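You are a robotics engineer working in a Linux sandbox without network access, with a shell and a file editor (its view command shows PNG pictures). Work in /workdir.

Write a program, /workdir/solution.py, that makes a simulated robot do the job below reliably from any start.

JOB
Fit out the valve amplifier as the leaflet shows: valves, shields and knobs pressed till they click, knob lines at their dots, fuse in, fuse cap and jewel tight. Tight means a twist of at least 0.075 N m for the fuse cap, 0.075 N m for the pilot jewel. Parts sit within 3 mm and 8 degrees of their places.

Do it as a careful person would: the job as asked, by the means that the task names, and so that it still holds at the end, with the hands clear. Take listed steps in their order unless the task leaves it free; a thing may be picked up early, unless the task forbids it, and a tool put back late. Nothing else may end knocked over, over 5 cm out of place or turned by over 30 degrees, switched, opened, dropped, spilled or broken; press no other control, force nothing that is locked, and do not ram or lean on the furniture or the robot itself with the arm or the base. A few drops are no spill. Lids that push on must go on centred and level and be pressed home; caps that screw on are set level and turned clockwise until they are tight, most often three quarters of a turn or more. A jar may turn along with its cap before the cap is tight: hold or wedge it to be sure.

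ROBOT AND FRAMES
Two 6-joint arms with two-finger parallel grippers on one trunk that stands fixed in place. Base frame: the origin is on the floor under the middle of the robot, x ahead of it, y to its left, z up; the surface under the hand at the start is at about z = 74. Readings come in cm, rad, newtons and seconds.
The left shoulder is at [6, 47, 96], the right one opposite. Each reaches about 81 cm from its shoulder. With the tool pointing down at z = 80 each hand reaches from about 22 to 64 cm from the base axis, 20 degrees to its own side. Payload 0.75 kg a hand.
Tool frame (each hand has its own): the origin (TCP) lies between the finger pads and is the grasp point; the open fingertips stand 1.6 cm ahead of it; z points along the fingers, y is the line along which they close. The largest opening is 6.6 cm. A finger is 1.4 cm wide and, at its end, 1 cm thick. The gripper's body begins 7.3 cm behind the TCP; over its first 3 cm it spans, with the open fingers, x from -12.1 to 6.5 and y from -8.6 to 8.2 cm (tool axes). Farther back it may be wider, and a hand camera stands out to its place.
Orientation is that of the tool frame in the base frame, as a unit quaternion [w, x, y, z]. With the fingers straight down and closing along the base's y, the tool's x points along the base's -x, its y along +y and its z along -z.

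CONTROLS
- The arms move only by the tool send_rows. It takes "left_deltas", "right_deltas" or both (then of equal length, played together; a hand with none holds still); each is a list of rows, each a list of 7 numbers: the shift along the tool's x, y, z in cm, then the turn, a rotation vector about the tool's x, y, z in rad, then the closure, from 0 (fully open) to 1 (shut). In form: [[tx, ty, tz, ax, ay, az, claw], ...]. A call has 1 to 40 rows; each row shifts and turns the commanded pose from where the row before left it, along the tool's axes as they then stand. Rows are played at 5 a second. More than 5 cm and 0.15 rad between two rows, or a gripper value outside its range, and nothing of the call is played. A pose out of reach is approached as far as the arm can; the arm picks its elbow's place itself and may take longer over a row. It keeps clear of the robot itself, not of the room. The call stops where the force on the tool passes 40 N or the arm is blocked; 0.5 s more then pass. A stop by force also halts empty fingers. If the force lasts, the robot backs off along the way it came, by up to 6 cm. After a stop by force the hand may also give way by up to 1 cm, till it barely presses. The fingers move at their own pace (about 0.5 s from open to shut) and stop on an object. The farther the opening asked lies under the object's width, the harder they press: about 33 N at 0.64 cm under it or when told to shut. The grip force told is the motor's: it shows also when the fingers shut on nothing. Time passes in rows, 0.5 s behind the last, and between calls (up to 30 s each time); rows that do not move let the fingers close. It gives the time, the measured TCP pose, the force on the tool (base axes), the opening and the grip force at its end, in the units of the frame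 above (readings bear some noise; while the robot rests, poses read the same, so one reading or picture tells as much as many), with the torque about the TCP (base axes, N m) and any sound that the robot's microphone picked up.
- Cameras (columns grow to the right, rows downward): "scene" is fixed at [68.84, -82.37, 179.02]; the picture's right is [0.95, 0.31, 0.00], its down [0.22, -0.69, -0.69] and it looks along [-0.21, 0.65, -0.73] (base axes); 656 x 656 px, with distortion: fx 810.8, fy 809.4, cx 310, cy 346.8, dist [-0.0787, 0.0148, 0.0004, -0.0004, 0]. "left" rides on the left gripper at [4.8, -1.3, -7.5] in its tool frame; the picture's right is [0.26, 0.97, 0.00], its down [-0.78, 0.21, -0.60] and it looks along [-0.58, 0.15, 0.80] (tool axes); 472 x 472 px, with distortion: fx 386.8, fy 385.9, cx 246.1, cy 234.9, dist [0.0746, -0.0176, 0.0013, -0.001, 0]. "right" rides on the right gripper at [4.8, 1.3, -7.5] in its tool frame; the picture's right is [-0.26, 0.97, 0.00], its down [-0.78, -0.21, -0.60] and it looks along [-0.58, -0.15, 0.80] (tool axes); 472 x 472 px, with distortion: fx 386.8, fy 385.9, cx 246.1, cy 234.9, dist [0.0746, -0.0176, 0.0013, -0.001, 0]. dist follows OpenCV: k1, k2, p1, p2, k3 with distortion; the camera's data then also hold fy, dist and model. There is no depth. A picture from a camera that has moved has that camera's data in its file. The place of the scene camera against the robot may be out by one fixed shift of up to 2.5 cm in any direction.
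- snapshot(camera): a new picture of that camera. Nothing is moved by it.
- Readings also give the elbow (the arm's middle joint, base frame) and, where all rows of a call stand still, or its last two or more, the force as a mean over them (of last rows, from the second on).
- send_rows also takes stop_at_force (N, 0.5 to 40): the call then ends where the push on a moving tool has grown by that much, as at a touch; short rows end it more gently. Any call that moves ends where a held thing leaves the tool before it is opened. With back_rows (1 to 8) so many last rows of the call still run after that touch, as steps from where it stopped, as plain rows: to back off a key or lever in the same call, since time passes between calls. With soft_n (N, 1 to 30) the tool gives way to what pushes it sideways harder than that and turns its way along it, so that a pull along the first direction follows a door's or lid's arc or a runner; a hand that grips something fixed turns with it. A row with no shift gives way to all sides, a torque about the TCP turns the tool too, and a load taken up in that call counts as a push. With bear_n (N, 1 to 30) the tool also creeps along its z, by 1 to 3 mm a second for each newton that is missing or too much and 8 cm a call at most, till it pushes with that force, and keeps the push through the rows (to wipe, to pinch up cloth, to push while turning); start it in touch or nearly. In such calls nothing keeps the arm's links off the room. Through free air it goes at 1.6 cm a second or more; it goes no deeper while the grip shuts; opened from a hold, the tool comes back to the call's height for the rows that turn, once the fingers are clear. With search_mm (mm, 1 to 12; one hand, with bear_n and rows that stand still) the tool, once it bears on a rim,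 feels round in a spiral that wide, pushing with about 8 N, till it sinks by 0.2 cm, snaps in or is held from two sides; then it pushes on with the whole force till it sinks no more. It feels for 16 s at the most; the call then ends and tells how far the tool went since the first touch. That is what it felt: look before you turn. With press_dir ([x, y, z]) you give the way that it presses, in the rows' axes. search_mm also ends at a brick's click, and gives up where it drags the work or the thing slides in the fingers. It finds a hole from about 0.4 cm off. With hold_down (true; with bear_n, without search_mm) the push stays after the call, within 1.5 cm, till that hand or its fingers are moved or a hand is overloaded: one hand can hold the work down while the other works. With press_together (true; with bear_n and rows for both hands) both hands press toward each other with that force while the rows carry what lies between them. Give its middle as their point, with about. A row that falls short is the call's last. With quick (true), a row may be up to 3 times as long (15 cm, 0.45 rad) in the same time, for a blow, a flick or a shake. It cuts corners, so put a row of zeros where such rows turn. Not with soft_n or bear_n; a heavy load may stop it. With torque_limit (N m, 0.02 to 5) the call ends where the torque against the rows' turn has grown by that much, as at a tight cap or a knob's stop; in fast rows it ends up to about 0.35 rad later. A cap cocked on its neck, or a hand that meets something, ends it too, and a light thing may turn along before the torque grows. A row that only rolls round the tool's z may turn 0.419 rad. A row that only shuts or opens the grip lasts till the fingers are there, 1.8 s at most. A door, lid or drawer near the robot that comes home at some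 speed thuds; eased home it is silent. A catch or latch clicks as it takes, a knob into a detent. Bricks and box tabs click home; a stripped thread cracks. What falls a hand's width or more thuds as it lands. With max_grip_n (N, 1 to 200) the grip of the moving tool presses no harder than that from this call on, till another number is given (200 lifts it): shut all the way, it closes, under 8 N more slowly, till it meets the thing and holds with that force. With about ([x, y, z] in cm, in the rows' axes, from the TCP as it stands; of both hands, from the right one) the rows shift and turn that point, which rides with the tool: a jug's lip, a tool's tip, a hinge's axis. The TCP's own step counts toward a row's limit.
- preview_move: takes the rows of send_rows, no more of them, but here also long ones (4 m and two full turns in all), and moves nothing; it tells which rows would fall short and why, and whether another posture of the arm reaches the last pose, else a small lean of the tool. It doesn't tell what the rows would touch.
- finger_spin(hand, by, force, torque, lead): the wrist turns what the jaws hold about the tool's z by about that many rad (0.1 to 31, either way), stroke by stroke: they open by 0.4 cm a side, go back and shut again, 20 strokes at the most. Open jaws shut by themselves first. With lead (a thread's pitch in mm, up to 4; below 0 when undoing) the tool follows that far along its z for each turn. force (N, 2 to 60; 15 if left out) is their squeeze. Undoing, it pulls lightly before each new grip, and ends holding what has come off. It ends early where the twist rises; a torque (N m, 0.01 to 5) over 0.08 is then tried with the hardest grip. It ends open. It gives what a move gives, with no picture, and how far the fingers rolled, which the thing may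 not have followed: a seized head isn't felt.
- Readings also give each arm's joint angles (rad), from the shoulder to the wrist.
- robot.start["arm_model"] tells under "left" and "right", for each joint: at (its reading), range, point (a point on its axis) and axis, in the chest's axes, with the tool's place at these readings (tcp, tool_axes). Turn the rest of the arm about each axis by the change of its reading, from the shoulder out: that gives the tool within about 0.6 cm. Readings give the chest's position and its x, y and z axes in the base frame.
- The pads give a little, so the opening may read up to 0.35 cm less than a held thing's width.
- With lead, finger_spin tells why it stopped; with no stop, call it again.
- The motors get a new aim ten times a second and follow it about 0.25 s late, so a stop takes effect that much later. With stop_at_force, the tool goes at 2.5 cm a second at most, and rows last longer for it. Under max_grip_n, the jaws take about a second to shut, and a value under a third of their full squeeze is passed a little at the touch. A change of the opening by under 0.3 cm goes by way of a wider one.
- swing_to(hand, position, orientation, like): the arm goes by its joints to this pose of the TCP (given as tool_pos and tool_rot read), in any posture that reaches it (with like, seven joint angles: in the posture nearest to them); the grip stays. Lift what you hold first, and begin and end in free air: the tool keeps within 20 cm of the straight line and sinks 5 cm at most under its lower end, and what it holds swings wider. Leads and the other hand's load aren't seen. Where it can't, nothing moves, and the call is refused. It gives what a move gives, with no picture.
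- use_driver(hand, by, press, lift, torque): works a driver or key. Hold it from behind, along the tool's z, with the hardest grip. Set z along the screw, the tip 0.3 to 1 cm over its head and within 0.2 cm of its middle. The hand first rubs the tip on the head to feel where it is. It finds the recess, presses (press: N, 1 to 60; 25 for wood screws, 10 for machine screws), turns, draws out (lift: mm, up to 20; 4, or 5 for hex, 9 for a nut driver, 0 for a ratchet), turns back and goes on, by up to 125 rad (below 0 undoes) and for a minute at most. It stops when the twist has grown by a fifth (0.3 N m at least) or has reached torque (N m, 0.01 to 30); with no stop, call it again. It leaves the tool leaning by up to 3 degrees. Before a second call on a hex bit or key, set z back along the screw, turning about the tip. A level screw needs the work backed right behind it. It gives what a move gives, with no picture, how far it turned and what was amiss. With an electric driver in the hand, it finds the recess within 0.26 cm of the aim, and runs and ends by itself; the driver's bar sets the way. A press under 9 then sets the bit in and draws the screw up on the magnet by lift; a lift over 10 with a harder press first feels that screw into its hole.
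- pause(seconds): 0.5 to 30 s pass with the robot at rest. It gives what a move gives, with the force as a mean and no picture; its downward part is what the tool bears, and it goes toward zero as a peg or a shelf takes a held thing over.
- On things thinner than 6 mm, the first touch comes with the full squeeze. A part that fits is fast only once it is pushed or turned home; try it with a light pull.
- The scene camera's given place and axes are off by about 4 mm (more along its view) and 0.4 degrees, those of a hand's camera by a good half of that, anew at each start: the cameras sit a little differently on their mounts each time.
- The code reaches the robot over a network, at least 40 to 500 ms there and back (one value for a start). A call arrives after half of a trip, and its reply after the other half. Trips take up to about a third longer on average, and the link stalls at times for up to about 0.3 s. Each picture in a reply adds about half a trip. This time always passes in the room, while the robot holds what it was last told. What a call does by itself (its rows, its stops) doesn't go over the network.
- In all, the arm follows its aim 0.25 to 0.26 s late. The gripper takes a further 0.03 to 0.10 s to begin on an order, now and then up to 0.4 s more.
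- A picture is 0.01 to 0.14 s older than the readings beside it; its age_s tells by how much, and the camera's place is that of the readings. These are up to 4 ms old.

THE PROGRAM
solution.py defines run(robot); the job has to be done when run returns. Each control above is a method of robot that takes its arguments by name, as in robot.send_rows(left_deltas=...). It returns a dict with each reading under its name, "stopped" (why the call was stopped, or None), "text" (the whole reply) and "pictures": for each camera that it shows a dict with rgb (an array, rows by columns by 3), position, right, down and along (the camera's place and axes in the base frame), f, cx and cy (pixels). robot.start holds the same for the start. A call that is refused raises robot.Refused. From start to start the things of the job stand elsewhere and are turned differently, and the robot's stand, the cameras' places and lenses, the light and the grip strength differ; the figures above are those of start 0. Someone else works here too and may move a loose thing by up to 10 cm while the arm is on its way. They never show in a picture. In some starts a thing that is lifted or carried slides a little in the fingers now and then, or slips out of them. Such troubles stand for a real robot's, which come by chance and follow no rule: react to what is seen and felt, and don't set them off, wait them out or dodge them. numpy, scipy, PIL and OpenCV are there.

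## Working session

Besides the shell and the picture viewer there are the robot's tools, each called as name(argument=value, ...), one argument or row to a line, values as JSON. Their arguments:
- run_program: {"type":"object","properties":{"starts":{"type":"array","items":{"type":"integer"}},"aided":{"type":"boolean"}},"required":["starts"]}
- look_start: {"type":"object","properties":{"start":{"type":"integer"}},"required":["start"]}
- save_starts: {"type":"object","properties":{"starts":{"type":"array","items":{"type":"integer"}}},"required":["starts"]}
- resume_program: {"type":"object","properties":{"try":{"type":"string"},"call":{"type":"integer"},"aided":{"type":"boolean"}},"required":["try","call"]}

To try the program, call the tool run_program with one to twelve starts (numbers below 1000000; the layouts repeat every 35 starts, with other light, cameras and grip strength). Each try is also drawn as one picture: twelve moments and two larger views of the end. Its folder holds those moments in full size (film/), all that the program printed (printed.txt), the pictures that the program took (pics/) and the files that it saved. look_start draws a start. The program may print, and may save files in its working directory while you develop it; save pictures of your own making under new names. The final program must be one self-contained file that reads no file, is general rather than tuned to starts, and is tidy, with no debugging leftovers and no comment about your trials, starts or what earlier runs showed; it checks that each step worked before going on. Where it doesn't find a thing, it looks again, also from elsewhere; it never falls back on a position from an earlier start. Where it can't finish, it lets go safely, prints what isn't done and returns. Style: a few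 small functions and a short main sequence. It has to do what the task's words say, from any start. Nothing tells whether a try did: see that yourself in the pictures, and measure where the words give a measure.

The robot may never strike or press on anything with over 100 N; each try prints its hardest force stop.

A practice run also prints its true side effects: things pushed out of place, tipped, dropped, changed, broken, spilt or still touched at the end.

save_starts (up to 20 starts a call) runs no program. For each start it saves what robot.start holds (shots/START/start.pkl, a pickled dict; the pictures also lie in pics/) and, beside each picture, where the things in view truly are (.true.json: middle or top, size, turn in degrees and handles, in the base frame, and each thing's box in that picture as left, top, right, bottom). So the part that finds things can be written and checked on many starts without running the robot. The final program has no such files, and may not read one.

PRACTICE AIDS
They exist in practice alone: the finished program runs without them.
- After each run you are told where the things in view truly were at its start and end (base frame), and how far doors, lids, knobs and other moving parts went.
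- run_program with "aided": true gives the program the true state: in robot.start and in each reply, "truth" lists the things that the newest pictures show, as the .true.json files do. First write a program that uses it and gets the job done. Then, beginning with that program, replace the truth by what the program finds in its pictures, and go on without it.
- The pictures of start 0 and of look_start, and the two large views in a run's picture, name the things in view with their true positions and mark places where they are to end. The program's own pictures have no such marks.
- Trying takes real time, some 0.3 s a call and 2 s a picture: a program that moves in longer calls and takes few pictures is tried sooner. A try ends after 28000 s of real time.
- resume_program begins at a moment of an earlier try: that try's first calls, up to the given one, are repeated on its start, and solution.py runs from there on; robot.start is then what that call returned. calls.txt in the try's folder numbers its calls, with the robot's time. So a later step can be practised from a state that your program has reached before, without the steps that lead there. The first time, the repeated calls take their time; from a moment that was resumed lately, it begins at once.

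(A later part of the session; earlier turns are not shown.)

```bash
cd /workdir; ls; wc -l src/*; cat mk.sh; cat src/a_geom.py src/b_rig.py
```

```text
D0.pkl
an1.py
an2.py
an3.py
an4.py
cam.py
e10.py
e11.py
e12.py
e13.py
e14.py
e15.py
e16.py
e17.py
e18.py
e2.py
e3.py
e4.py
e5.py
e6.py
e7.py
e8.py
e9.py
ed.py
kin.py
lay.py
layouts.pkl
ld.py
lf.py
lg.py
lg.sh
mk.sh
mk1.py
mk2.py
mo.sh
mock.py
model0.pkl
mont.py
ob.pkl
pics
pt.sh
pv.py
runs
shots
show.py
solution.py
src
src_bak1
src_old
start0
t1.py
t10.py
t11.py
t12.py
t13.py
t14.py
t15.py
t16.py
t17.py
t18.py
t19.py
t2.py
t20.py
t21.py
t22.py
t23.py
t24.py
t25.py
t26.py
t27.py
t28.py
t3.py
t30.py
t31.py
t32.py
t33.py
t34.py
t35.py
t36.py
t37.py
t4.py
t40.py
t41.py
t41a.py
t42.py
t43.py
t44.py
t45.py
t46.py
t47.py
t48.py
t49.py
t5.py
t50.py
t51.py
t6.py
t7.py
t8.py
t9.py
truth.py
v
x_dev.py
x_dev_old.py
  131 src/a_geom.py
  228 src/b_rig.py
  105 src/c_arm.py
   77 src/d_shape.py
  108 src/e_world.py
  119 src/f_move.py
   63 src/g_see.py
  235 src/h_find.py
  166 src/i_plan.py
  125 src/j_hand.py
  149 src/k_seat.py
   89 src/m_main.py
 1595 total
cat src/[a-y]_*.py x_dev.py $1 > solution.py
"""Fit out the valve amplifier. Lengths are in cm, angles in rad, poses are 4 x 4 matrices."""
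from collections import Counter, namedtuple
from copy import copy
from functools import cached_property

import cv2
import numpy as np
from scipy.ndimage import gaussian_filter1d, map_coordinates, maximum_filter, maximum_filter1d, minimum_filter1d
from scipy.sparse.csgraph import dijkstra
from scipy.spatial.transform import Rotation

DEG = np.pi / 180
UP = np.array([0.0, 0.0, 1.0])


# ---------------------------------------------------------------- geometry

def shift(x=0.0, y=0.0, z=0.0):
    T = np.tile(np.eye(4), np.broadcast(x, y, z).shape + (1, 1))
    T[..., 0, 3], T[..., 1, 3], T[..., 2, 3] = x, y, z
    return T


def turn(axis, angle):
    i, j = {'x': (1, 2), 'y': (2, 0), 'z': (0, 1)}[axis]
    T = np.tile(np.eye(4), np.shape(angle) + (1, 1))
    T[..., i, i] = T[..., j, j] = np.cos(angle)
    T[..., j, i], T[..., i, j] = np.sin(angle), -np.sin(angle)
    return T


def step(v):
    """The pose that shifts by v[:3] and turns by the rotation vector v[3:]."""
    T = shift(*v[:3])
    T[:3, :3] = cv2.Rodrigues(np.array(v[3:], float))[0]
    return T


def gap(A, B):
    """The step, in A's axes, that leads from A to B."""
    D = inv(A) @ B
    return np.r_[D[:3, 3], Rotation.from_matrix(D[:3, :3]).as_rotvec()]


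def place(T, points):
    return np.asarray(points, float) @ np.swapaxes(T[..., :3, :3], -1, -2) + T[..., None, :3, 3]


def grid(*axes):
    return np.stack(np.meshgrid(*axes, indexing='ij'), -1).reshape(-1, len(axes))


def unit(v):
    return v / norm(v)


def wrap(angle):
    return (angle + np.pi) % (2 * np.pi) - np.pi


inv, norm = np.linalg.inv, np.linalg.norm


# ---------------------------------------------------------------- kinematics

SIDE = {'left': -1, 'right': 1}
UPPER_ARM, FOREARM, HAND, ELBOW_SET = 30.587, 30.0, 19.975, 0.196
JOINT_MIN = np.array([-3.05, -1.815, 0.035, -3.05, -1.83, -3.05])
JOINT_MAX = np.array([3.05, 1.222, 3.107, 3.05, 2.2, 3.05])


def shoulder(hand):
    return np.array([6.0, -47.0 * SIDE[hand], 96.0])


def forward(hand, q):
    s, q = SIDE[hand], np.moveaxis(q, -1, 0)
    return (shift(*shoulder(hand)) @ turn('z', s * q[0]) @ turn('y', q[1] + ELBOW_SET) @ shift(z=UPPER_ARM)
            @ turn('y', q[2] - ELBOW_SET) @ shift(z=FOREARM) @ turn('z', s * q[3]) @ turn('y', q[4])
            @ turn('z', s * q[5]) @ shift(z=HAND))


def inverse(hand, T):
    """Joint angles for tool poses; an arm that falls short comes out stretched straight."""
    s, wrist = SIDE[hand], T[..., :3, 3] - HAND * T[..., :3, 2] - shoulder(hand)
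    far, waist = norm(wrist, axis=-1), np.arctan2(wrist[..., 1], wrist[..., 0])
    bend = np.arccos(np.clip((far ** 2 - UPPER_ARM ** 2 - FOREARM ** 2) / (2 * UPPER_ARM * FOREARM), -1, 1))
    lean = np.arccos(wrist[..., 2] / far) - np.arctan2(FOREARM * np.sin(bend), UPPER_ARM + FOREARM * np.cos(bend))
    M = turn('y', -lean - bend) @ turn('z', -waist) @ T
    return np.stack([s * waist, lean - ELBOW_SET, bend + ELBOW_SET, s * np.arctan2(M[..., 1, 2], M[..., 0, 2]),
                     np.arccos(np.clip(M[..., 2, 2], -1, 1)), s * np.arctan2(M[..., 2, 1], -M[..., 2, 0])], -1)


def read_pose(reply, hand):
    T = shift(*reply[hand + '_tool_pos'])
    T[:3, :3] = Rotation.from_quat(np.roll(reply[hand + '_tool_rot'], -1)).as_matrix()
    return T


def camera_pose(picture):
    T = shift(*picture['position'])
    T[:3, :3] = Rotation.from_matrix(np.c_[picture['right'], picture['down'], picture['along']]).as_matrix()
    return T


# ---------------------------------------------------------------- the gripper's body

PAD = shift(0.37, 0, 1.0)
FINGER = np.array([[-7.5, -2.5, 3.0, 0.6, 2.7], [-5.0, -2.4, 2.9, 0.6, 2.7], [-3.0, -1.7, 2.3, 0.35, 2.4],
                   [0.0, -0.8, 1.4, 0.0, 0.9], [1.68, -0.1, 0.93, 0.0, 0.15]])  # z, x from, x to, y from, y to
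BLOCKS = [([-2.5, -7.7, -10.3], [2.8, 7.7, -7.3]), ([3.4, -2.6, -9.2], [6.5, 2.6, -6.4]),
          ([-12.1, -2.6, -14.0], [-4.0, 2.6, -9.5]), ([-3.3, -3.3, -23.0], [3.3, 3.3, -11.0])]
BODY = np.concatenate([grid(*(np.linspace(a, b, 2 + int((b - a) / 2.2)) for a, b in zip(*block))) for block in BLOCKS])


def finger_section(z):
    return [np.interp(z, FINGER[:, 0], FINGER[:, i]) for i in range(1, 5)]


def hand_points(opening):
    """Points that outline the gripper, and the room that each of them needs."""
    z, across, out, side = grid([1.68, 1.0, 0.2, -0.8, -2, -3.2, -4.5, -6], [0, 0.5, 1], [0, 1], [-1, 1]).T
    x0, x1, y0, y1 = finger_section(z)
    points = np.r_[np.c_[x0 + across * (x1 - x0), side * (opening / 2 + y0 + out * (y1 - y0)), z], BODY]
    return points, np.interp(points[:, 2], [-8, -3, 1.68], [0.5, 0.3, 0.1])


def in_fingers(points, opening, margin):
    x, y, z = np.moveaxis(points, -1, 0)
    (x0, x1, y0, y1), y = finger_section(z), abs(y) - opening / 2
    return (z < 1.68 + margin) & (x > x0 - margin) & (x < x1 + margin) & (y > y0 - margin / 3) & (y < y1 + margin)


# ---------------------------------------------------------------- cameras and calibration

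TABLE, PLATE = 74.0, 79.7
LABELS = [('PILOT', -11.21, -7.89, 2.36), ('GAIN', -6.21, -7.89, 1.98), ('BASS', -1.69, -7.89, 2.21),
          ('MIDDLE', 2.81, -7.89, 3.18), ('TREBLE', 7.29, -7.89, 3.36), ('VOLUME', 11.77, -7.89, 3.46),
          ('FUSE', -11.0, -2.19, 2.11), ('PRE 1', -4.21, -2.09, 2.38), ('PRE 2', 2.84, -2.09, 2.33),
          ('PRE 3', 9.86, -2.09, 2.33), ('RECT', -4.2, 3.13, 2.19), ('POWER', 0.78, 3.13, 3.01),
          ('POWER', 5.58, 3.13, 3.01)] + [('.', -6.2 + 4.5 * i, -3.95, 0.54) for i in range(5)]


class View:
    """A picture, freed of its lens distortion, together with the best known pose of its camera."""
    WAYS = 12

    def __init__(self, picture, pose):
        self.pose, self.size = pose, len(picture['rgb'])
        self.lens = np.array([[picture['f'], 0, picture['cx']], [0, picture['fy'], picture['cy']], [0, 0, 1]])
        u, v = cv2.initUndistortRectifyMap(self.lens, np.array(picture['dist'], float), None, self.lens,
                                           (self.size, self.size), cv2.CV_32FC1)
        self.rgb = cv2.remap(picture['rgb'], u, v, cv2.INTER_CUBIC, borderMode=cv2.BORDER_REPLICATE)
        self.valid = np.pad(((np.minimum(u, v) > 2) & (np.maximum(u, v) < self.size - 3))[1:-1, 1:-1], 1)

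    def moved(self, pose):
        twin = copy(self)
        twin.pose = pose
        return twin

    def pixels(self, points, pose=None):
        pose = self.pose if pose is None else pose
        h = (points - pose[:3, 3]) @ pose[:3, :3] @ self.lens.T
        return h[..., :2] / np.maximum(h[..., 2:], 0.1)

    def sample(self, image, points, *layer):
        u, v = np.moveaxis(np.clip(self.pixels(points), 0, self.size - 1).astype(int), -1, 0)
        return image[(*layer, v, u)]

    def flat(self, image, frame, half_x, half_y, scale):
        """The image as it lies on the xy plane of a frame, with scale pixels to the cm."""
        nx, ny = round(half_x * scale), round(half_y * scale)
        warp = self.lens @ (inv(self.pose) @ frame)[:3, [0, 1, 3]] @ [[1, 0, -nx], [0, 1, -ny], [0, 0, scale]]
        return cv2.warpPerspective(image, warp, (2 * nx + 1, 2 * ny + 1), flags=cv2.WARP_INVERSE_MAP | 1)

    def shows(self, points):
        """Which points lie in the picture and are not behind the camera's own fingers."""
        local, eye = place(self.eye @ inv(self.pose), points), self.eye[:3, 3]
        far = norm(local - eye, axis=1)[:, None]
        probes = eye + (local - eye) / far * np.minimum(np.linspace(2, 12, 26)[:, None, None], far - 0.1)
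        return self.sample(self.valid, points) & ~in_fingers(probes, self.opening, 0.0).any(0)

    @cached_property
    def free(self):
        """The pixels that show the room rather than the fingers."""
        cover = np.zeros((self.size, self.size), np.uint8)
        for side in (-1, 1):
            corners = [(x, side * (self.opening / 2 + y), z) for z, *xy in FINGER[1:] for x in xy[:2] for y in xy[2:]]
            cv2.fillConvexPoly(cover, cv2.convexHull(np.int32(self.pixels(np.array(corners), self.eye))), 1)
        return self.valid & (maximum_filter(cover, 11) == 0)

    @cached_property
    def edges(self):
        """For each direction, how far a pixel stands out as a sharp edge (0 to 255)."""
        image, (x, y) = np.sqrt(self.rgb.astype(np.float32) + 20), np.meshgrid(*[np.arange(-5, 6)] * 2)
        maps = []
        for angle in np.arange(self.WAYS) * np.pi / self.WAYS:
            across, along = x * np.cos(angle) + y * np.sin(angle), y * np.cos(angle) - x * np.sin(angle)
            kernel = across * np.exp(-across ** 2 / 1.5 - along ** 2 / 10)
            slope = cv2.filter2D(image, -1, kernel / (kernel * across).sum())
            slope = np.sqrt(cv2.transform(slope * slope, np.ones((1, 3))))
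            maps.append(np.clip(slope / (cv2.GaussianBlur(slope, (0, 0), 3.0) + 0.04) - 0.9, 0, 1.7) * 150)
        return np.array(maps, np.uint8)

    @cached_property
    def coarse(self):
        """The edges, widened, and less what any direction would find there."""
        wide = maximum_filter(self.edges, (1, 5, 5))
        return np.int8((wide - 0.8 * wide.mean(0)) / 2) * self.free

    @cached_property
    def busy(self):
        return maximum_filter(cv2.blur(self.edges.max(0), (5, 5)), 25) > 60

    def across(self, points, ways):
        """Pixels of edge points, the edges' normals in the picture and the numbers of their directions."""
        uv = self.pixels(points)
        normal = (self.pixels(points + 0.02 * ways) - uv)[:, ::-1] * [1, -1]
        normal /= norm(normal, axis=1)[:, None] + 1e-12
        return uv, normal, np.rint(np.arctan2(normal[:, 1], normal[:, 0]) / np.pi * self.WAYS).astype(int) % self.WAYS


def lettering(text, width, scale):
    """A label of the chassis as a flat picture."""
    ink = np.zeros((120, 600), np.uint8)
    if text == '.':
        cv2.circle(ink, (60, 60), 50, 255, -1)
    cv2.putText(ink, text, (20, 80), cv2.FONT_HERSHEY_SIMPLEX, 2.0, 255, 8)
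    x, y, w, h = cv2.boundingRect(ink)
    ink = cv2.resize(ink[y:y + h, x:x + w][::-1], (round(width * 100), 54 if text == '.' else 60))
    ink = cv2.GaussianBlur(np.pad(ink, 60).astype(np.float32), (0, 0), 50 / scale + 2)
    size = [2 * round(half * scale) + 1 for half in (width / 2 + 0.2, 0.5)]
    warp = np.c_[np.eye(2) * 100 / scale, (np.array(ink.shape[::-1]) - 1) / 2 - (np.array(size) - 1) * 50 / scale]
    return cv2.warpAffine(ink, warp, size, flags=cv2.WARP_INVERSE_MAP | cv2.INTER_LINEAR)


def best_match(image, pattern):
    """Score and offset from the middle, in pixels, of the best match of a pattern."""
    grain = np.random.default_rng(0).normal(0, 0.004, image.shape).astype(np.float32)
    score = np.pad(cv2.matchTemplate(image + grain, pattern, cv2.TM_CCOEFF_NORMED), 1, constant_values=-1)
    j, i = np.unravel_index(score.argmax(), score.shape)
    fine = [(a - c) / (2 * (a - 2 * b + c) - 1e-9) for a, b, c in (score[j, i - 1:i + 2], score[j - 1:j + 2, i])]
    return score[j, i], np.array([i, j]) + fine - (np.array(score.shape[::-1]) - 1) / 2


def find_board(view, image, pattern, height, scale, around):
    """Score and pose (x, y, yaw) of a flat pattern anywhere within 36 cm of a point."""
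    found = []
    for yaw in np.arange(-180, 180, 3) * DEG:
        frame = shift(*around[:2], height) @ turn('z', yaw)
        score, offset = best_match(view.flat(image, frame, 36, 36, scale), pattern)
        found.append((score, np.r_[place(frame, [np.r_[offset / scale, 0]])[0, :2], yaw]))
    return max(found, key=lambda f: f[0])


def redness(rgb):
    red, green, _ = cv2.split(np.float32(rgb))
    return np.clip((red - green) / (red + green + 12), 0.05, 0.3) - 0.1


def plate_pattern(scale):
    x, y = np.meshgrid(np.arange(-15.5, 15.51, 1 / scale), np.arange(-10.5, 10.51, 1 / scale))
    red = ((abs(x) < 14) & (abs(y) < 9) & ~((y > 2.5) & (abs(x) > 7.8))).astype(np.float32)
    for _, lx, ly, width in LABELS:
        red[(abs(x - lx) < width / 2) & (abs(y - ly) < 0.35)] = 0.2
    for sx, sy in [(0.8, 5.8), (5.6, 5.8), (-4.2, 0.2), (2.8, 0.2), (9.8, 0.2), (-11, -0.4)]:
        red[np.hypot(x - sx, y - sy) < 1.7] = 0
    return cv2.GaussianBlur(red, (0, 0), 1)


def find_labels(view, chassis, reach):
    """Places on the chassis and pixels of the labels seen within reach of where they are expected."""
    red, green, _ = cv2.split(np.float32(view.rgb))
    white, scale, found = np.minimum((green + 6) / (red + 12), 1), 10 if reach > 0.6 else 25, []
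    for text, x, y, width in LABELS:
        frame = chassis @ shift(x, y)
        ends = view.pixels(place(frame, [[-width / 2, 0, 0], [width / 2, 0, 0]]))
        if ends.min() < 10 or ends.max() > view.size - 11 or (text == '.' and reach > 0.6):
            continue
        patch = view.flat(white, frame, width / 2 + 0.2 + reach, 0.5 + reach, scale)
        score, offset = best_match(patch, lettering(text, width, scale))
        if score > (0.85 if text == '.' else 0.62) and abs(offset).max() < reach * scale - 1:
            found.append([x, y, 0, *view.pixels(place(frame, [np.r_[offset / scale, 0]]))[0], score])
    return np.array(found).reshape(-1, 6)


def solve(residual, x, spread, rounds=6):
    """Robust Gauss-Newton fit about a prior x with covariance spread: result, covariance, residuals."""
    prior, stiff, x = x, inv(spread), x.copy()
    for k in range(rounds):
        r = residual(x)
        J = np.array([residual(x + d) - r for d in np.eye(len(x)) * 1e-4]).T / 1e-4
        weight = 1 / (1 + (r / max(2.0, 2 * np.median(abs(r)))) ** 2)
        H = J.T * weight @ J + stiff
        x -= np.linalg.solve(H, J.T @ (weight * r) + stiff @ (x - prior))
    return x, inv(H), residual(x)


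class Rig:
    """Kalman estimate of each arm's joint offsets and camera mount, and of the chassis pose."""
    ARM = np.r_[0.02, 0.03, 0.03, 0.04, 0.06, 0.04, [0.2] * 3, [0.006] * 3]
    CREEP = np.r_[0.01, 0.01, 0.0005]
    SHOT = np.r_[[0.03] * 3, [0.0015] * 3]

    def __init__(self, start):
        self.mount = {h: inv(read_pose(start, h)) @ camera_pose(start['pictures'][h]) for h in SIDE}
        self.x, self.spread = np.zeros(27), np.diag(np.r_[self.ARM, self.ARM, 3, 3, 0.2] ** 2)

    def offsets(self, hand, x=None):
        return (self.x if x is None else x)[12 * (hand == 'right'):][:12]

    def chassis(self, x=None):
        x = self.x if x is None else x
        return shift(*x[24:26], PLATE) @ turn('z', x[26])

    def tool(self, hand, q, x=None):
        return forward(hand, q + self.offsets(hand, x)[:6])

    def eye(self, hand, x=None):
        """The camera's pose in the tool frame."""
        return self.mount[hand] @ step(self.offsets(hand, x)[6:])

    def view(self, hand, picture, opening):
        q = inverse(hand, camera_pose(picture) @ inv(self.mount[hand]))
        view = View(picture, self.tool(hand, q) @ self.eye(hand))
        view.hand, view.q, view.eye, view.opening, view.labels = hand, q, self.eye(hand), opening, 0
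        return view

    def match(self, view, pose, reaches):
        """Fit the estimate to the labels found from a guess of the view's pose; the first result counts them."""
        n, chassis = len(self.x), self.chassis()
        spread = np.diag(np.r_[np.zeros(24), self.CREEP, self.SHOT] ** 2)
        spread[:n, :n] += self.spread

        def camera(x):
            return self.tool(view.hand, view.q, x) @ self.eye(view.hand, x) @ step(x[n:])

        for reach in reaches:
            found = find_labels(view.moved(pose), chassis, reach)
            if len(found) < (4 if reach > 0.6 else 2):
                return 0, None, None, None
            x, after, misses = solve(lambda x: (view.pixels(place(self.chassis(x), found[:, :3]), camera(x))
                                                - found[:, 3:5]).ravel() / 0.3, np.r_[self.x, np.zeros(6)], spread)
            pose, chassis = camera(x), self.chassis(x)
        good = int((norm(misses.reshape(-1, 2), axis=1) < 4).sum())
        view.shot=x[n:]/self.SHOT  #DBG
        return good * (good >= 0.6 * len(found)), x[:n], after[:n, :n], pose

    def learn(self, view, wide=False):
        """Refine the estimate and the view's pose by the labels in it; wide searches for labels that are far off."""
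        best = 0, None, None, None
        for pan in sorted(grid(*[np.arange(-10, 11, 5) * DEG] * 2), key=norm)[:25 if wide else 1]:
            found = self.match(view, view.pose @ step([0, 0, 0, *pan, 0]), (1.8, 0.8, 0.4) if wide else (0.4,))
            best = max(best, found, key=lambda f: f[0])
            if best[0] >= 11:
                break
        if best[0] >= (8 if wide else 2):
            view.labels, self.x, self.spread, view.pose = best
        return view.labels
```

```bash
cd /workdir; cat src/c_arm.py src/d_shape.py src/e_world.py
```

```text
# ---------------------------------------------------------------- arms

class Arm:
    """One arm, steered by its joints, with the lag that friction causes in each of them made up for."""
    LAG = np.array([[-4, -32, -12, -7, -11, -6], [4, 8, 8, 7, 3, 6]]) / 1000  # falling and rising joint angle
    LAG_PLAY = np.array([5, 22, 14, 6, 9, 5]) / 1000
    STIFFNESS = np.array([43, 265, 227, 10, 37, 10.4])  # N m a rad
    SUPPLE = STIFFNESS < 100

    def __init__(self, robot, rig, hand):
        self.robot, self.rig, self.hand = robot, rig, hand
        self.claw, self.lag, self.heard, self.part, self.hold = 0.0, self.LAG.copy(), '', None, None
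        self.note(robot.start)
        self.aim = self.q

    def note(self, reply):
        self.reply, self.q = reply, inverse(self.hand, read_pose(reply, self.hand))
        self.opening = reply[self.hand + '_opening']
        self.heard += str(reply.get('heard', ''))

    @property
    def pose(self):
        return self.rig.tool(self.hand, self.q)

    @property
    def holding(self):
        return self.part is not None and self.part.shape.thickness - 0.33 < self.opening < 2 * self.part.shape.radius + 0.3

    @property
    def clicked(self):
        """Whether a part was heard to snap in, and not to pop out again since."""
        return self.heard.rfind('snap') > self.heard.rfind('pop')

    def joints(self, pose):
        return inverse(self.hand, pose) - self.rig.offsets(self.hand)[:6]

    def send(self, aims, rest=1, **options):
        """Play joint aims, one a row where they lie close enough; False if the robot stopped short."""
        poses = forward(self.hand, np.array([self.aim] + [q for a, b in zip([self.aim, *aims], aims)
                                                          for q in self.rows(a, b, 4.2)]))
        rows = [[*map(float, gap(a, b)), self.claw] for a, b in zip(poses, poses[1:])]
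        rows += [[0.0] * 6 + [self.claw]] * rest
        for i in range(0, len(rows), 40):
            self.note(self.robot.send_rows(**{self.hand + '_deltas': rows[i:i + 40]}, **options))
            if self.reply['stopped']:
                self.aim = self.q
                return False
        self.aim = aims[-1] if len(aims) else self.aim
        return True

    def rows(self, start, goal, pace):
        poses = forward(self.hand, np.linspace(start, goal, 5))
        size = np.array([gap(a, b) for a, b in zip(poses, poses[1:])]) * 4
        count = 1 + int(max(norm(size[:, :3], axis=1).max() / pace, norm(size[:, 3:], axis=1).max() / 0.13))
        return list(np.linspace(start, goal, count + 1)[1:])

    def follow(self, path, pace=3.0, learn=True, **options):
        """Go through joint postures at pace cm a row; the slack of a joint that reverses is taken up first."""
        aims, at, aim = [], self.q, self.aim
        for q in path:
            moving, way = abs(q - at) > 6e-4, (q > at).astype(int)
            lag = np.where(moving, self.lag[way, range(6)], aim - at)
            if abs(at + lag - aim).max() > 0.012:
                aims.append(aim + 0.85 * (at + lag - aim))
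            aims += self.rows(aims[-1] if aims else aim, q + lag, pace)
            at, aim = q, q + lag
        before, done = self.q, self.send(aims, **options)
        if done and learn:
            for j in np.flatnonzero(moving & ((self.q - before) * (2 * way - 1) > 0.002)):
                usual, play = self.LAG[way[j], j], self.LAG_PLAY[j]
                self.lag[way[j], j] += 0.6 * (np.clip(self.aim[j] - self.q[j], usual - play, usual + play)
                                              - self.lag[way[j], j])
        return done

    def line(self, pose, pace=1.2, **options):
        """Move the tool straight to a pose."""
        start, way = self.pose, gap(self.pose, pose)
        count = 1 + int(norm(way[:3]) / 1.5 + norm(way[3:]) / 0.15)
        return self.follow([self.joints(start @ step(way * (i + 1) / count)) for i in range(count)], pace, **options)

    def settle(self, pose, tolerance=0.1, tries=4, **options):
        for _ in range(tries):
            if not self.line(pose, **options):
                return False
            if norm(gap(self.pose @ PAD, pose @ PAD)[:3]) < tolerance:
                break
        return True

    def grip(self, width=0.0, **options):
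        self.claw = float(np.clip(1 - width / 6.6, 0, 1))
        self.send([], 2, **options)

    def push(self, q, force):
        """What to add to a joint aim so that the fingertips push down with a force."""
        heights = (forward(self.hand, q + np.r_[np.zeros((1, 6)), np.eye(6) * 1e-5]) @ PAD)[:, 2, 3]
        return (heights[0] - heights[1:]) / 1e-3 * force / self.STIFFNESS

    def look(self, wide=False):
        picture = self.robot.snapshot(camera=self.hand)['pictures'][self.hand]
        view = self.rig.view(self.hand, picture, self.opening)
        self.rig.learn(view, wide)
        note_picture(self, picture, view)  #DBG
        return view


# ---------------------------------------------------------------- round shapes and their edges in a picture

def dome(radius, start, top):
    return [(radius * np.cos(a), start + (top - start) * np.sin(a)) for a in np.arange(0, 90, 18) * DEG] + [(0, top)]


class Shape:
    """A body of revolution: (radius, height) corners from foot to top, rings that mark it, a core seen through it."""

    def __init__(self, profile, rings=(), core=(0, 0, 0)):
        self.profile = corner = np.array(profile, float)
        self.radius, self.height = corner.max(0)
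        along = np.diff(corner, axis=0)
        length = norm(along, axis=1)
        along /= length[:, None]
        normal, spacing = along[:, ::-1] * [1, -1], min(0.4, 0.12 + self.height / 20, self.radius / 2)
        self.sides = np.array([[*(corner[i] + along[i] * length[i] * (k + 0.5) / n), *normal[i]]
                               for i in range(len(along)) if normal[i, 0] > 0.2
                               for n in [max(1, round(length[i] / spacing))] for k in range(n)]
                              + [[core[0], h, 1, 0] for h in np.arange(*core[1:], spacing)])
        rims = [(*corner[i + 1], *normal[i], *normal[i + 1]) for i in range(len(along) - 1)]
        rims += [(*ring, *ring[2:]) for ring in rings]
        self.rims = np.array([[*rim, 2 * np.pi * (k + 0.5) / n, i >= len(along) - 1] for i, rim in enumerate(rims)
                              for n in [round(2 * np.pi * rim[0] / spacing) + 3] for k in range(n)])
        self.levels = np.linspace(0, self.height, 80)
        self.girth = np.array([max(np.interp(h, b[:, 1], b[:, 0]) for b in (corner[i:i + 2] for i in range(len(along)))
                                   if b[0, 1] <= h <= b[1, 1]) for h in self.levels])
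        self.thickness = 2 * self.radius_at(self.height / 2)

    def radius_at(self, height):
        return np.interp(height, self.levels, self.girth, -1, -1)

    def edges(self, pose, eye):
        """Points and directions of the edges that the shape at this pose shows to an eye."""
        ex, ey, up = place(inv(pose), [eye])[0]
        out = max(np.hypot(ex, ey), 1e-6)
        r, h, nr, nh = self.sides.T
        cos = (r - nh * (up - h) / nr) / out
        r, h, nr, nh, cos = (np.tile(v[abs(cos) < 0.95], 2) for v in (r, h, nr, nh, cos))
        sin = np.sqrt(1 - cos ** 2) * np.repeat([1, -1], len(cos) // 2)
        points, ways = np.c_[r * cos, r * sin, h], np.c_[-nh * cos, -nh * sin, nr]
        r, h, ar, ah, br, bh, angle, mark = self.rims.T
        cos, sin = np.cos(angle), np.sin(angle)
        below, above = (a * (out * cos - r) + b * (up - h) > 0 for a, b in ((ar, ah), (br, bh)))
        sharp, convex = (ar * br + ah * bh < 0.8) | (mark > 0), ar * bh - ah * br > 0
        seen = (below & above & sharp) | ((below != above) & convex)
        points = np.r_[points, np.c_[r * cos, r * sin, h][seen]]
        ways = np.r_[ways, np.c_[-sin, cos, 0 * r][seen]]
        rays = [out, 0, up] - points
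        probes = points + rays / norm(rays, axis=1)[:, None] * np.geomspace(0.15, 6, 10)[:, None, None]
        seen = (np.hypot(probes[..., 0], probes[..., 1]) > self.radius_at(probes[..., 2]) - 0.04).all(0)
        seen |= np.hypot(*points.T[:2]) < self.radius_at(points[:, 2]) - 0.2 - 9 * (ways[:, 2] < 1)
        frame = pose @ turn('z', np.arctan2(ey, ex))
        return place(frame, points[seen]), ways[seen] @ frame[:3, :3].T


def big_valve(top):
    return Shape([(0, 0), (0.9, 0), (0.97, 0.3), (0.97, 1.1), (1.6, 1.1), (1.6, 3.1), (1.48, 3.15),
                  *dome(1.48, top - 1.3, top)], core=(0.93, 4.2, top - 2.3))


SHAPES = {
    'rectifier': big_valve(9.3),
    'power': big_valve(7.9),
    'preamp': Shape([(0, 0), (0.62, 0), (0.62, 0.7), (1.05, 0.7), *dome(1.05, 4.6, 5.5)], core=(0.67, 1.9, 3.6)),
    'shield': Shape([(0, 0), (1.3, 0), (1.3, 6.2), (0, 6.2)], [(0.7, 6.2, 0, 1)]),
    'fuse': Shape([(0, 0), (0.3, 0), (0.3, 3.2), (0, 3.2)], [(0.3, 0.6, 1, 0), (0.3, 2.6, 1, 0)]),
    'cap': Shape([(0, 0), (1.05, 0), (1.05, 2.2), (0, 2.2)], [(0.62, 0, 0, -1)]),
    'jewel': Shape([(0, 0), (1.04, 0), (1.04, 1.38), (0.76, 1.38), (0.76, 1.62), (0.39, 2.12), (0, 2.12)]),
    'knob': Shape([(0, 0), (1.3, 0), (1.3, 0.3), (1.0, 0.3), (1.0, 1.7), (0, 1.7)], [(0.3, 0, 0, -1)]),
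}


RACK_TOP, RACK_HALF = 75.6, (8.5, 14.4)
LEAFLET_FACE, LEAFLET_HALF = turn('x', 61 * DEG) @ shift(21, 15.2), (21, 15.2)


# ---------------------------------------------------------------- what stands where

# Seats on the chassis in the leaflet's order, with the height of the rim and that of the seated part's foot.
Seat = namedtuple('Seat', 'kind x y rim foot')
SEATS = [Seat(*seat) for seat in (
         [('rectifier', -4.2, 5.8, 1.15, 0.0), ('power', 0.8, 5.8, 1.15, 0.0), ('power', 5.6, 5.8, 1.15, 0.0)]
         + [('preamp', x, 0.2, 0.97, 0.2) for x in (-4.2, 2.8, 9.8)]
         + [('shield', x, 0.2, 0.97, 0.12) for x in (-4.2, 2.8, 9.8)]
         + [('fuse', -11.0, -0.4, 2.15, 0.3), ('cap', -11.0, -0.4, 2.15, 1.35), ('jewel', -11.2, -5.8, 1.05, 0.3)]
         + [('knob', -6.2 + 4.5 * i, -5.8, 1.1, 0.1) for i in range(5)])]
BIG, SCREWED, TURNED = ('rectifier', 'power'), ('cap', 'jewel'), ('cap', 'jewel', 'knob')
# Holes in the rack: kind, the x of each, their y and their depth.
RACK_HOLES = [(kind, (-5.65, 0, 5.65), y, depth) for kind, y, depth in
              [('rectifier', 12, 1.1), ('power', 12, 1.1), ('preamp', 2.4, 0.7)]] + [('fuse', (0,), -2.4, 1.2)]
SOCKET_RADIUS = {'rectifier': 1.6, 'power': 1.6, 'preamp': 1.15, 'fuse': 0.65, 'jewel': 0.7, 'knob': 0.3}


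class Part:
    def __init__(self, kind, pose):
        self.kind, self.pose, self.seat, self.strokes = kind, pose, None, 0

    @property
    def shape(self):
        return SHAPES[self.kind]

    @property
    def middle(self):
        return (self.pose @ shift(z=self.shape.height / 2))[:3, 3]

    @property
    def lying(self):
        return abs(self.pose[2, 2]) < 0.5

    @property
    def solid(self):
        return cylinder(self.pose, self.shape.radius, self.shape.height)


def box(frame, low, high, rounded=False):
    return inv(frame @ shift(*np.add(low, high) / 2)), np.subtract(high, low) / 2, rounded


def cylinder(frame, radius, height):
    return box(frame, [-radius, -radius, 0], [radius, radius, height], True)


def clearance(solids, points, reach=3.0):
    """Distance of points from the nearest solid, negative inside, and at most reach."""
    flat = np.float32(points).reshape(-1, 3)
    least = np.full(len(flat), reach, np.float32)
    if len(flat):
        low, high, flat = flat.min(0), flat.max(0), np.ascontiguousarray(flat.T)
        for into, half, rounded in solids:
            if (abs(into[:3] @ [*(low + high) / 2, 1]) < abs(into[:3, :3]) @ (high - low) / 2 + half + reach).all():
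                x, y, z = np.float32(into[:3, :3]) @ flat + np.float32(into[:3, 3:])
                a, b, c = np.float32(half)
                side = np.sqrt(x * x + y * y) - a if rounded else np.maximum(abs(x) - a, abs(y) - b)
                least = np.minimum(least, np.maximum(side, abs(z) - c))
    return least.reshape(np.shape(points)[:-1])


class World:
    """The robot's arms and all that has been seen on the bench."""

    def __init__(self, robot):
        self.rig = Rig(robot.start)
        self.arms = {hand: Arm(robot, self.rig, hand) for hand in SIDE}
        self.robot, self.parts, self.rack, self.leaflet, self.lost_at = robot, [], None, None, None
        self.rig.x[24:] = 60, -15, -45 * DEG

    def seat(self, seat):
        return self.rig.chassis() @ shift(seat.x, seat.y, seat.foot)

    def seated(self, seat):
        return next((part for part in self.parts if part.seat == seat), None)

    def loose(self, kind):
        return [part for part in self.parts if part.kind == kind and not part.seat]

    def furniture(self):
        """The chassis, the leaflet and the wall; what is not yet found gets generous room."""
        chassis = self.rig.chassis()
        solids = [box(shift(), [-30, -70, 80], [19, 70, 87]), box(chassis, [-14, -9, -6], [14, 9, 0]),
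                  box(chassis, [-13.3, 2.3, 0], [-7.3, 9, 5.8]), box(chassis, [8.3, 3.3, 0], [13.5, 8.7, 4.6])]
        if self.leaflet is None:
            solids.append(box(chassis @ shift(0, 11, -6) @ turn('x', 61 * DEG), [-22, 0, -20], [40, 33, 0]))
        else:
            solids.append(box(self.leaflet @ LEAFLET_FACE, [-21, -15.2, -4], [21, 15.2, 0]))
        rack = chassis @ shift(-26, -3, -4.1) if self.rack is None else self.rack
        return solids + [box(rack, [-70, 27.3, 10], [70, 40, 15.5]), box(rack, [-70, 32.5, -2], [70, 60, 90])]

    def fixtures(self):
        return self.furniture() + [cylinder(self.rig.chassis() @ shift(x, y), SOCKET_RADIUS[kind], rim)
                                   for kind, x, y, rim, _ in SEATS if kind in SOCKET_RADIUS]

    def solids(self, skip=None):
        rack = [] if self.rack is None else [box(self.rack, [-RACK_HALF[0], -RACK_HALF[1], -2], [*RACK_HALF, 0])]
        return self.fixtures() + rack + [part.solid for part in self.parts if part is not skip and part.pose is not None]

    def slack(self, poses, opening, skip=None, floor=TABLE, load=None, extra=()):
        """The room to spare about the hand, and about the points of its load, at each of these tool poses."""
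        points, need = hand_points(opening)
        if load is not None:
            points, need = np.r_[points, load], np.r_[need, np.zeros(len(load))]
        points = place(poses, points)
        return (np.minimum(clearance(self.solids(skip) + list(extra), points), points[..., 2] - floor) - need).min(-1)
```

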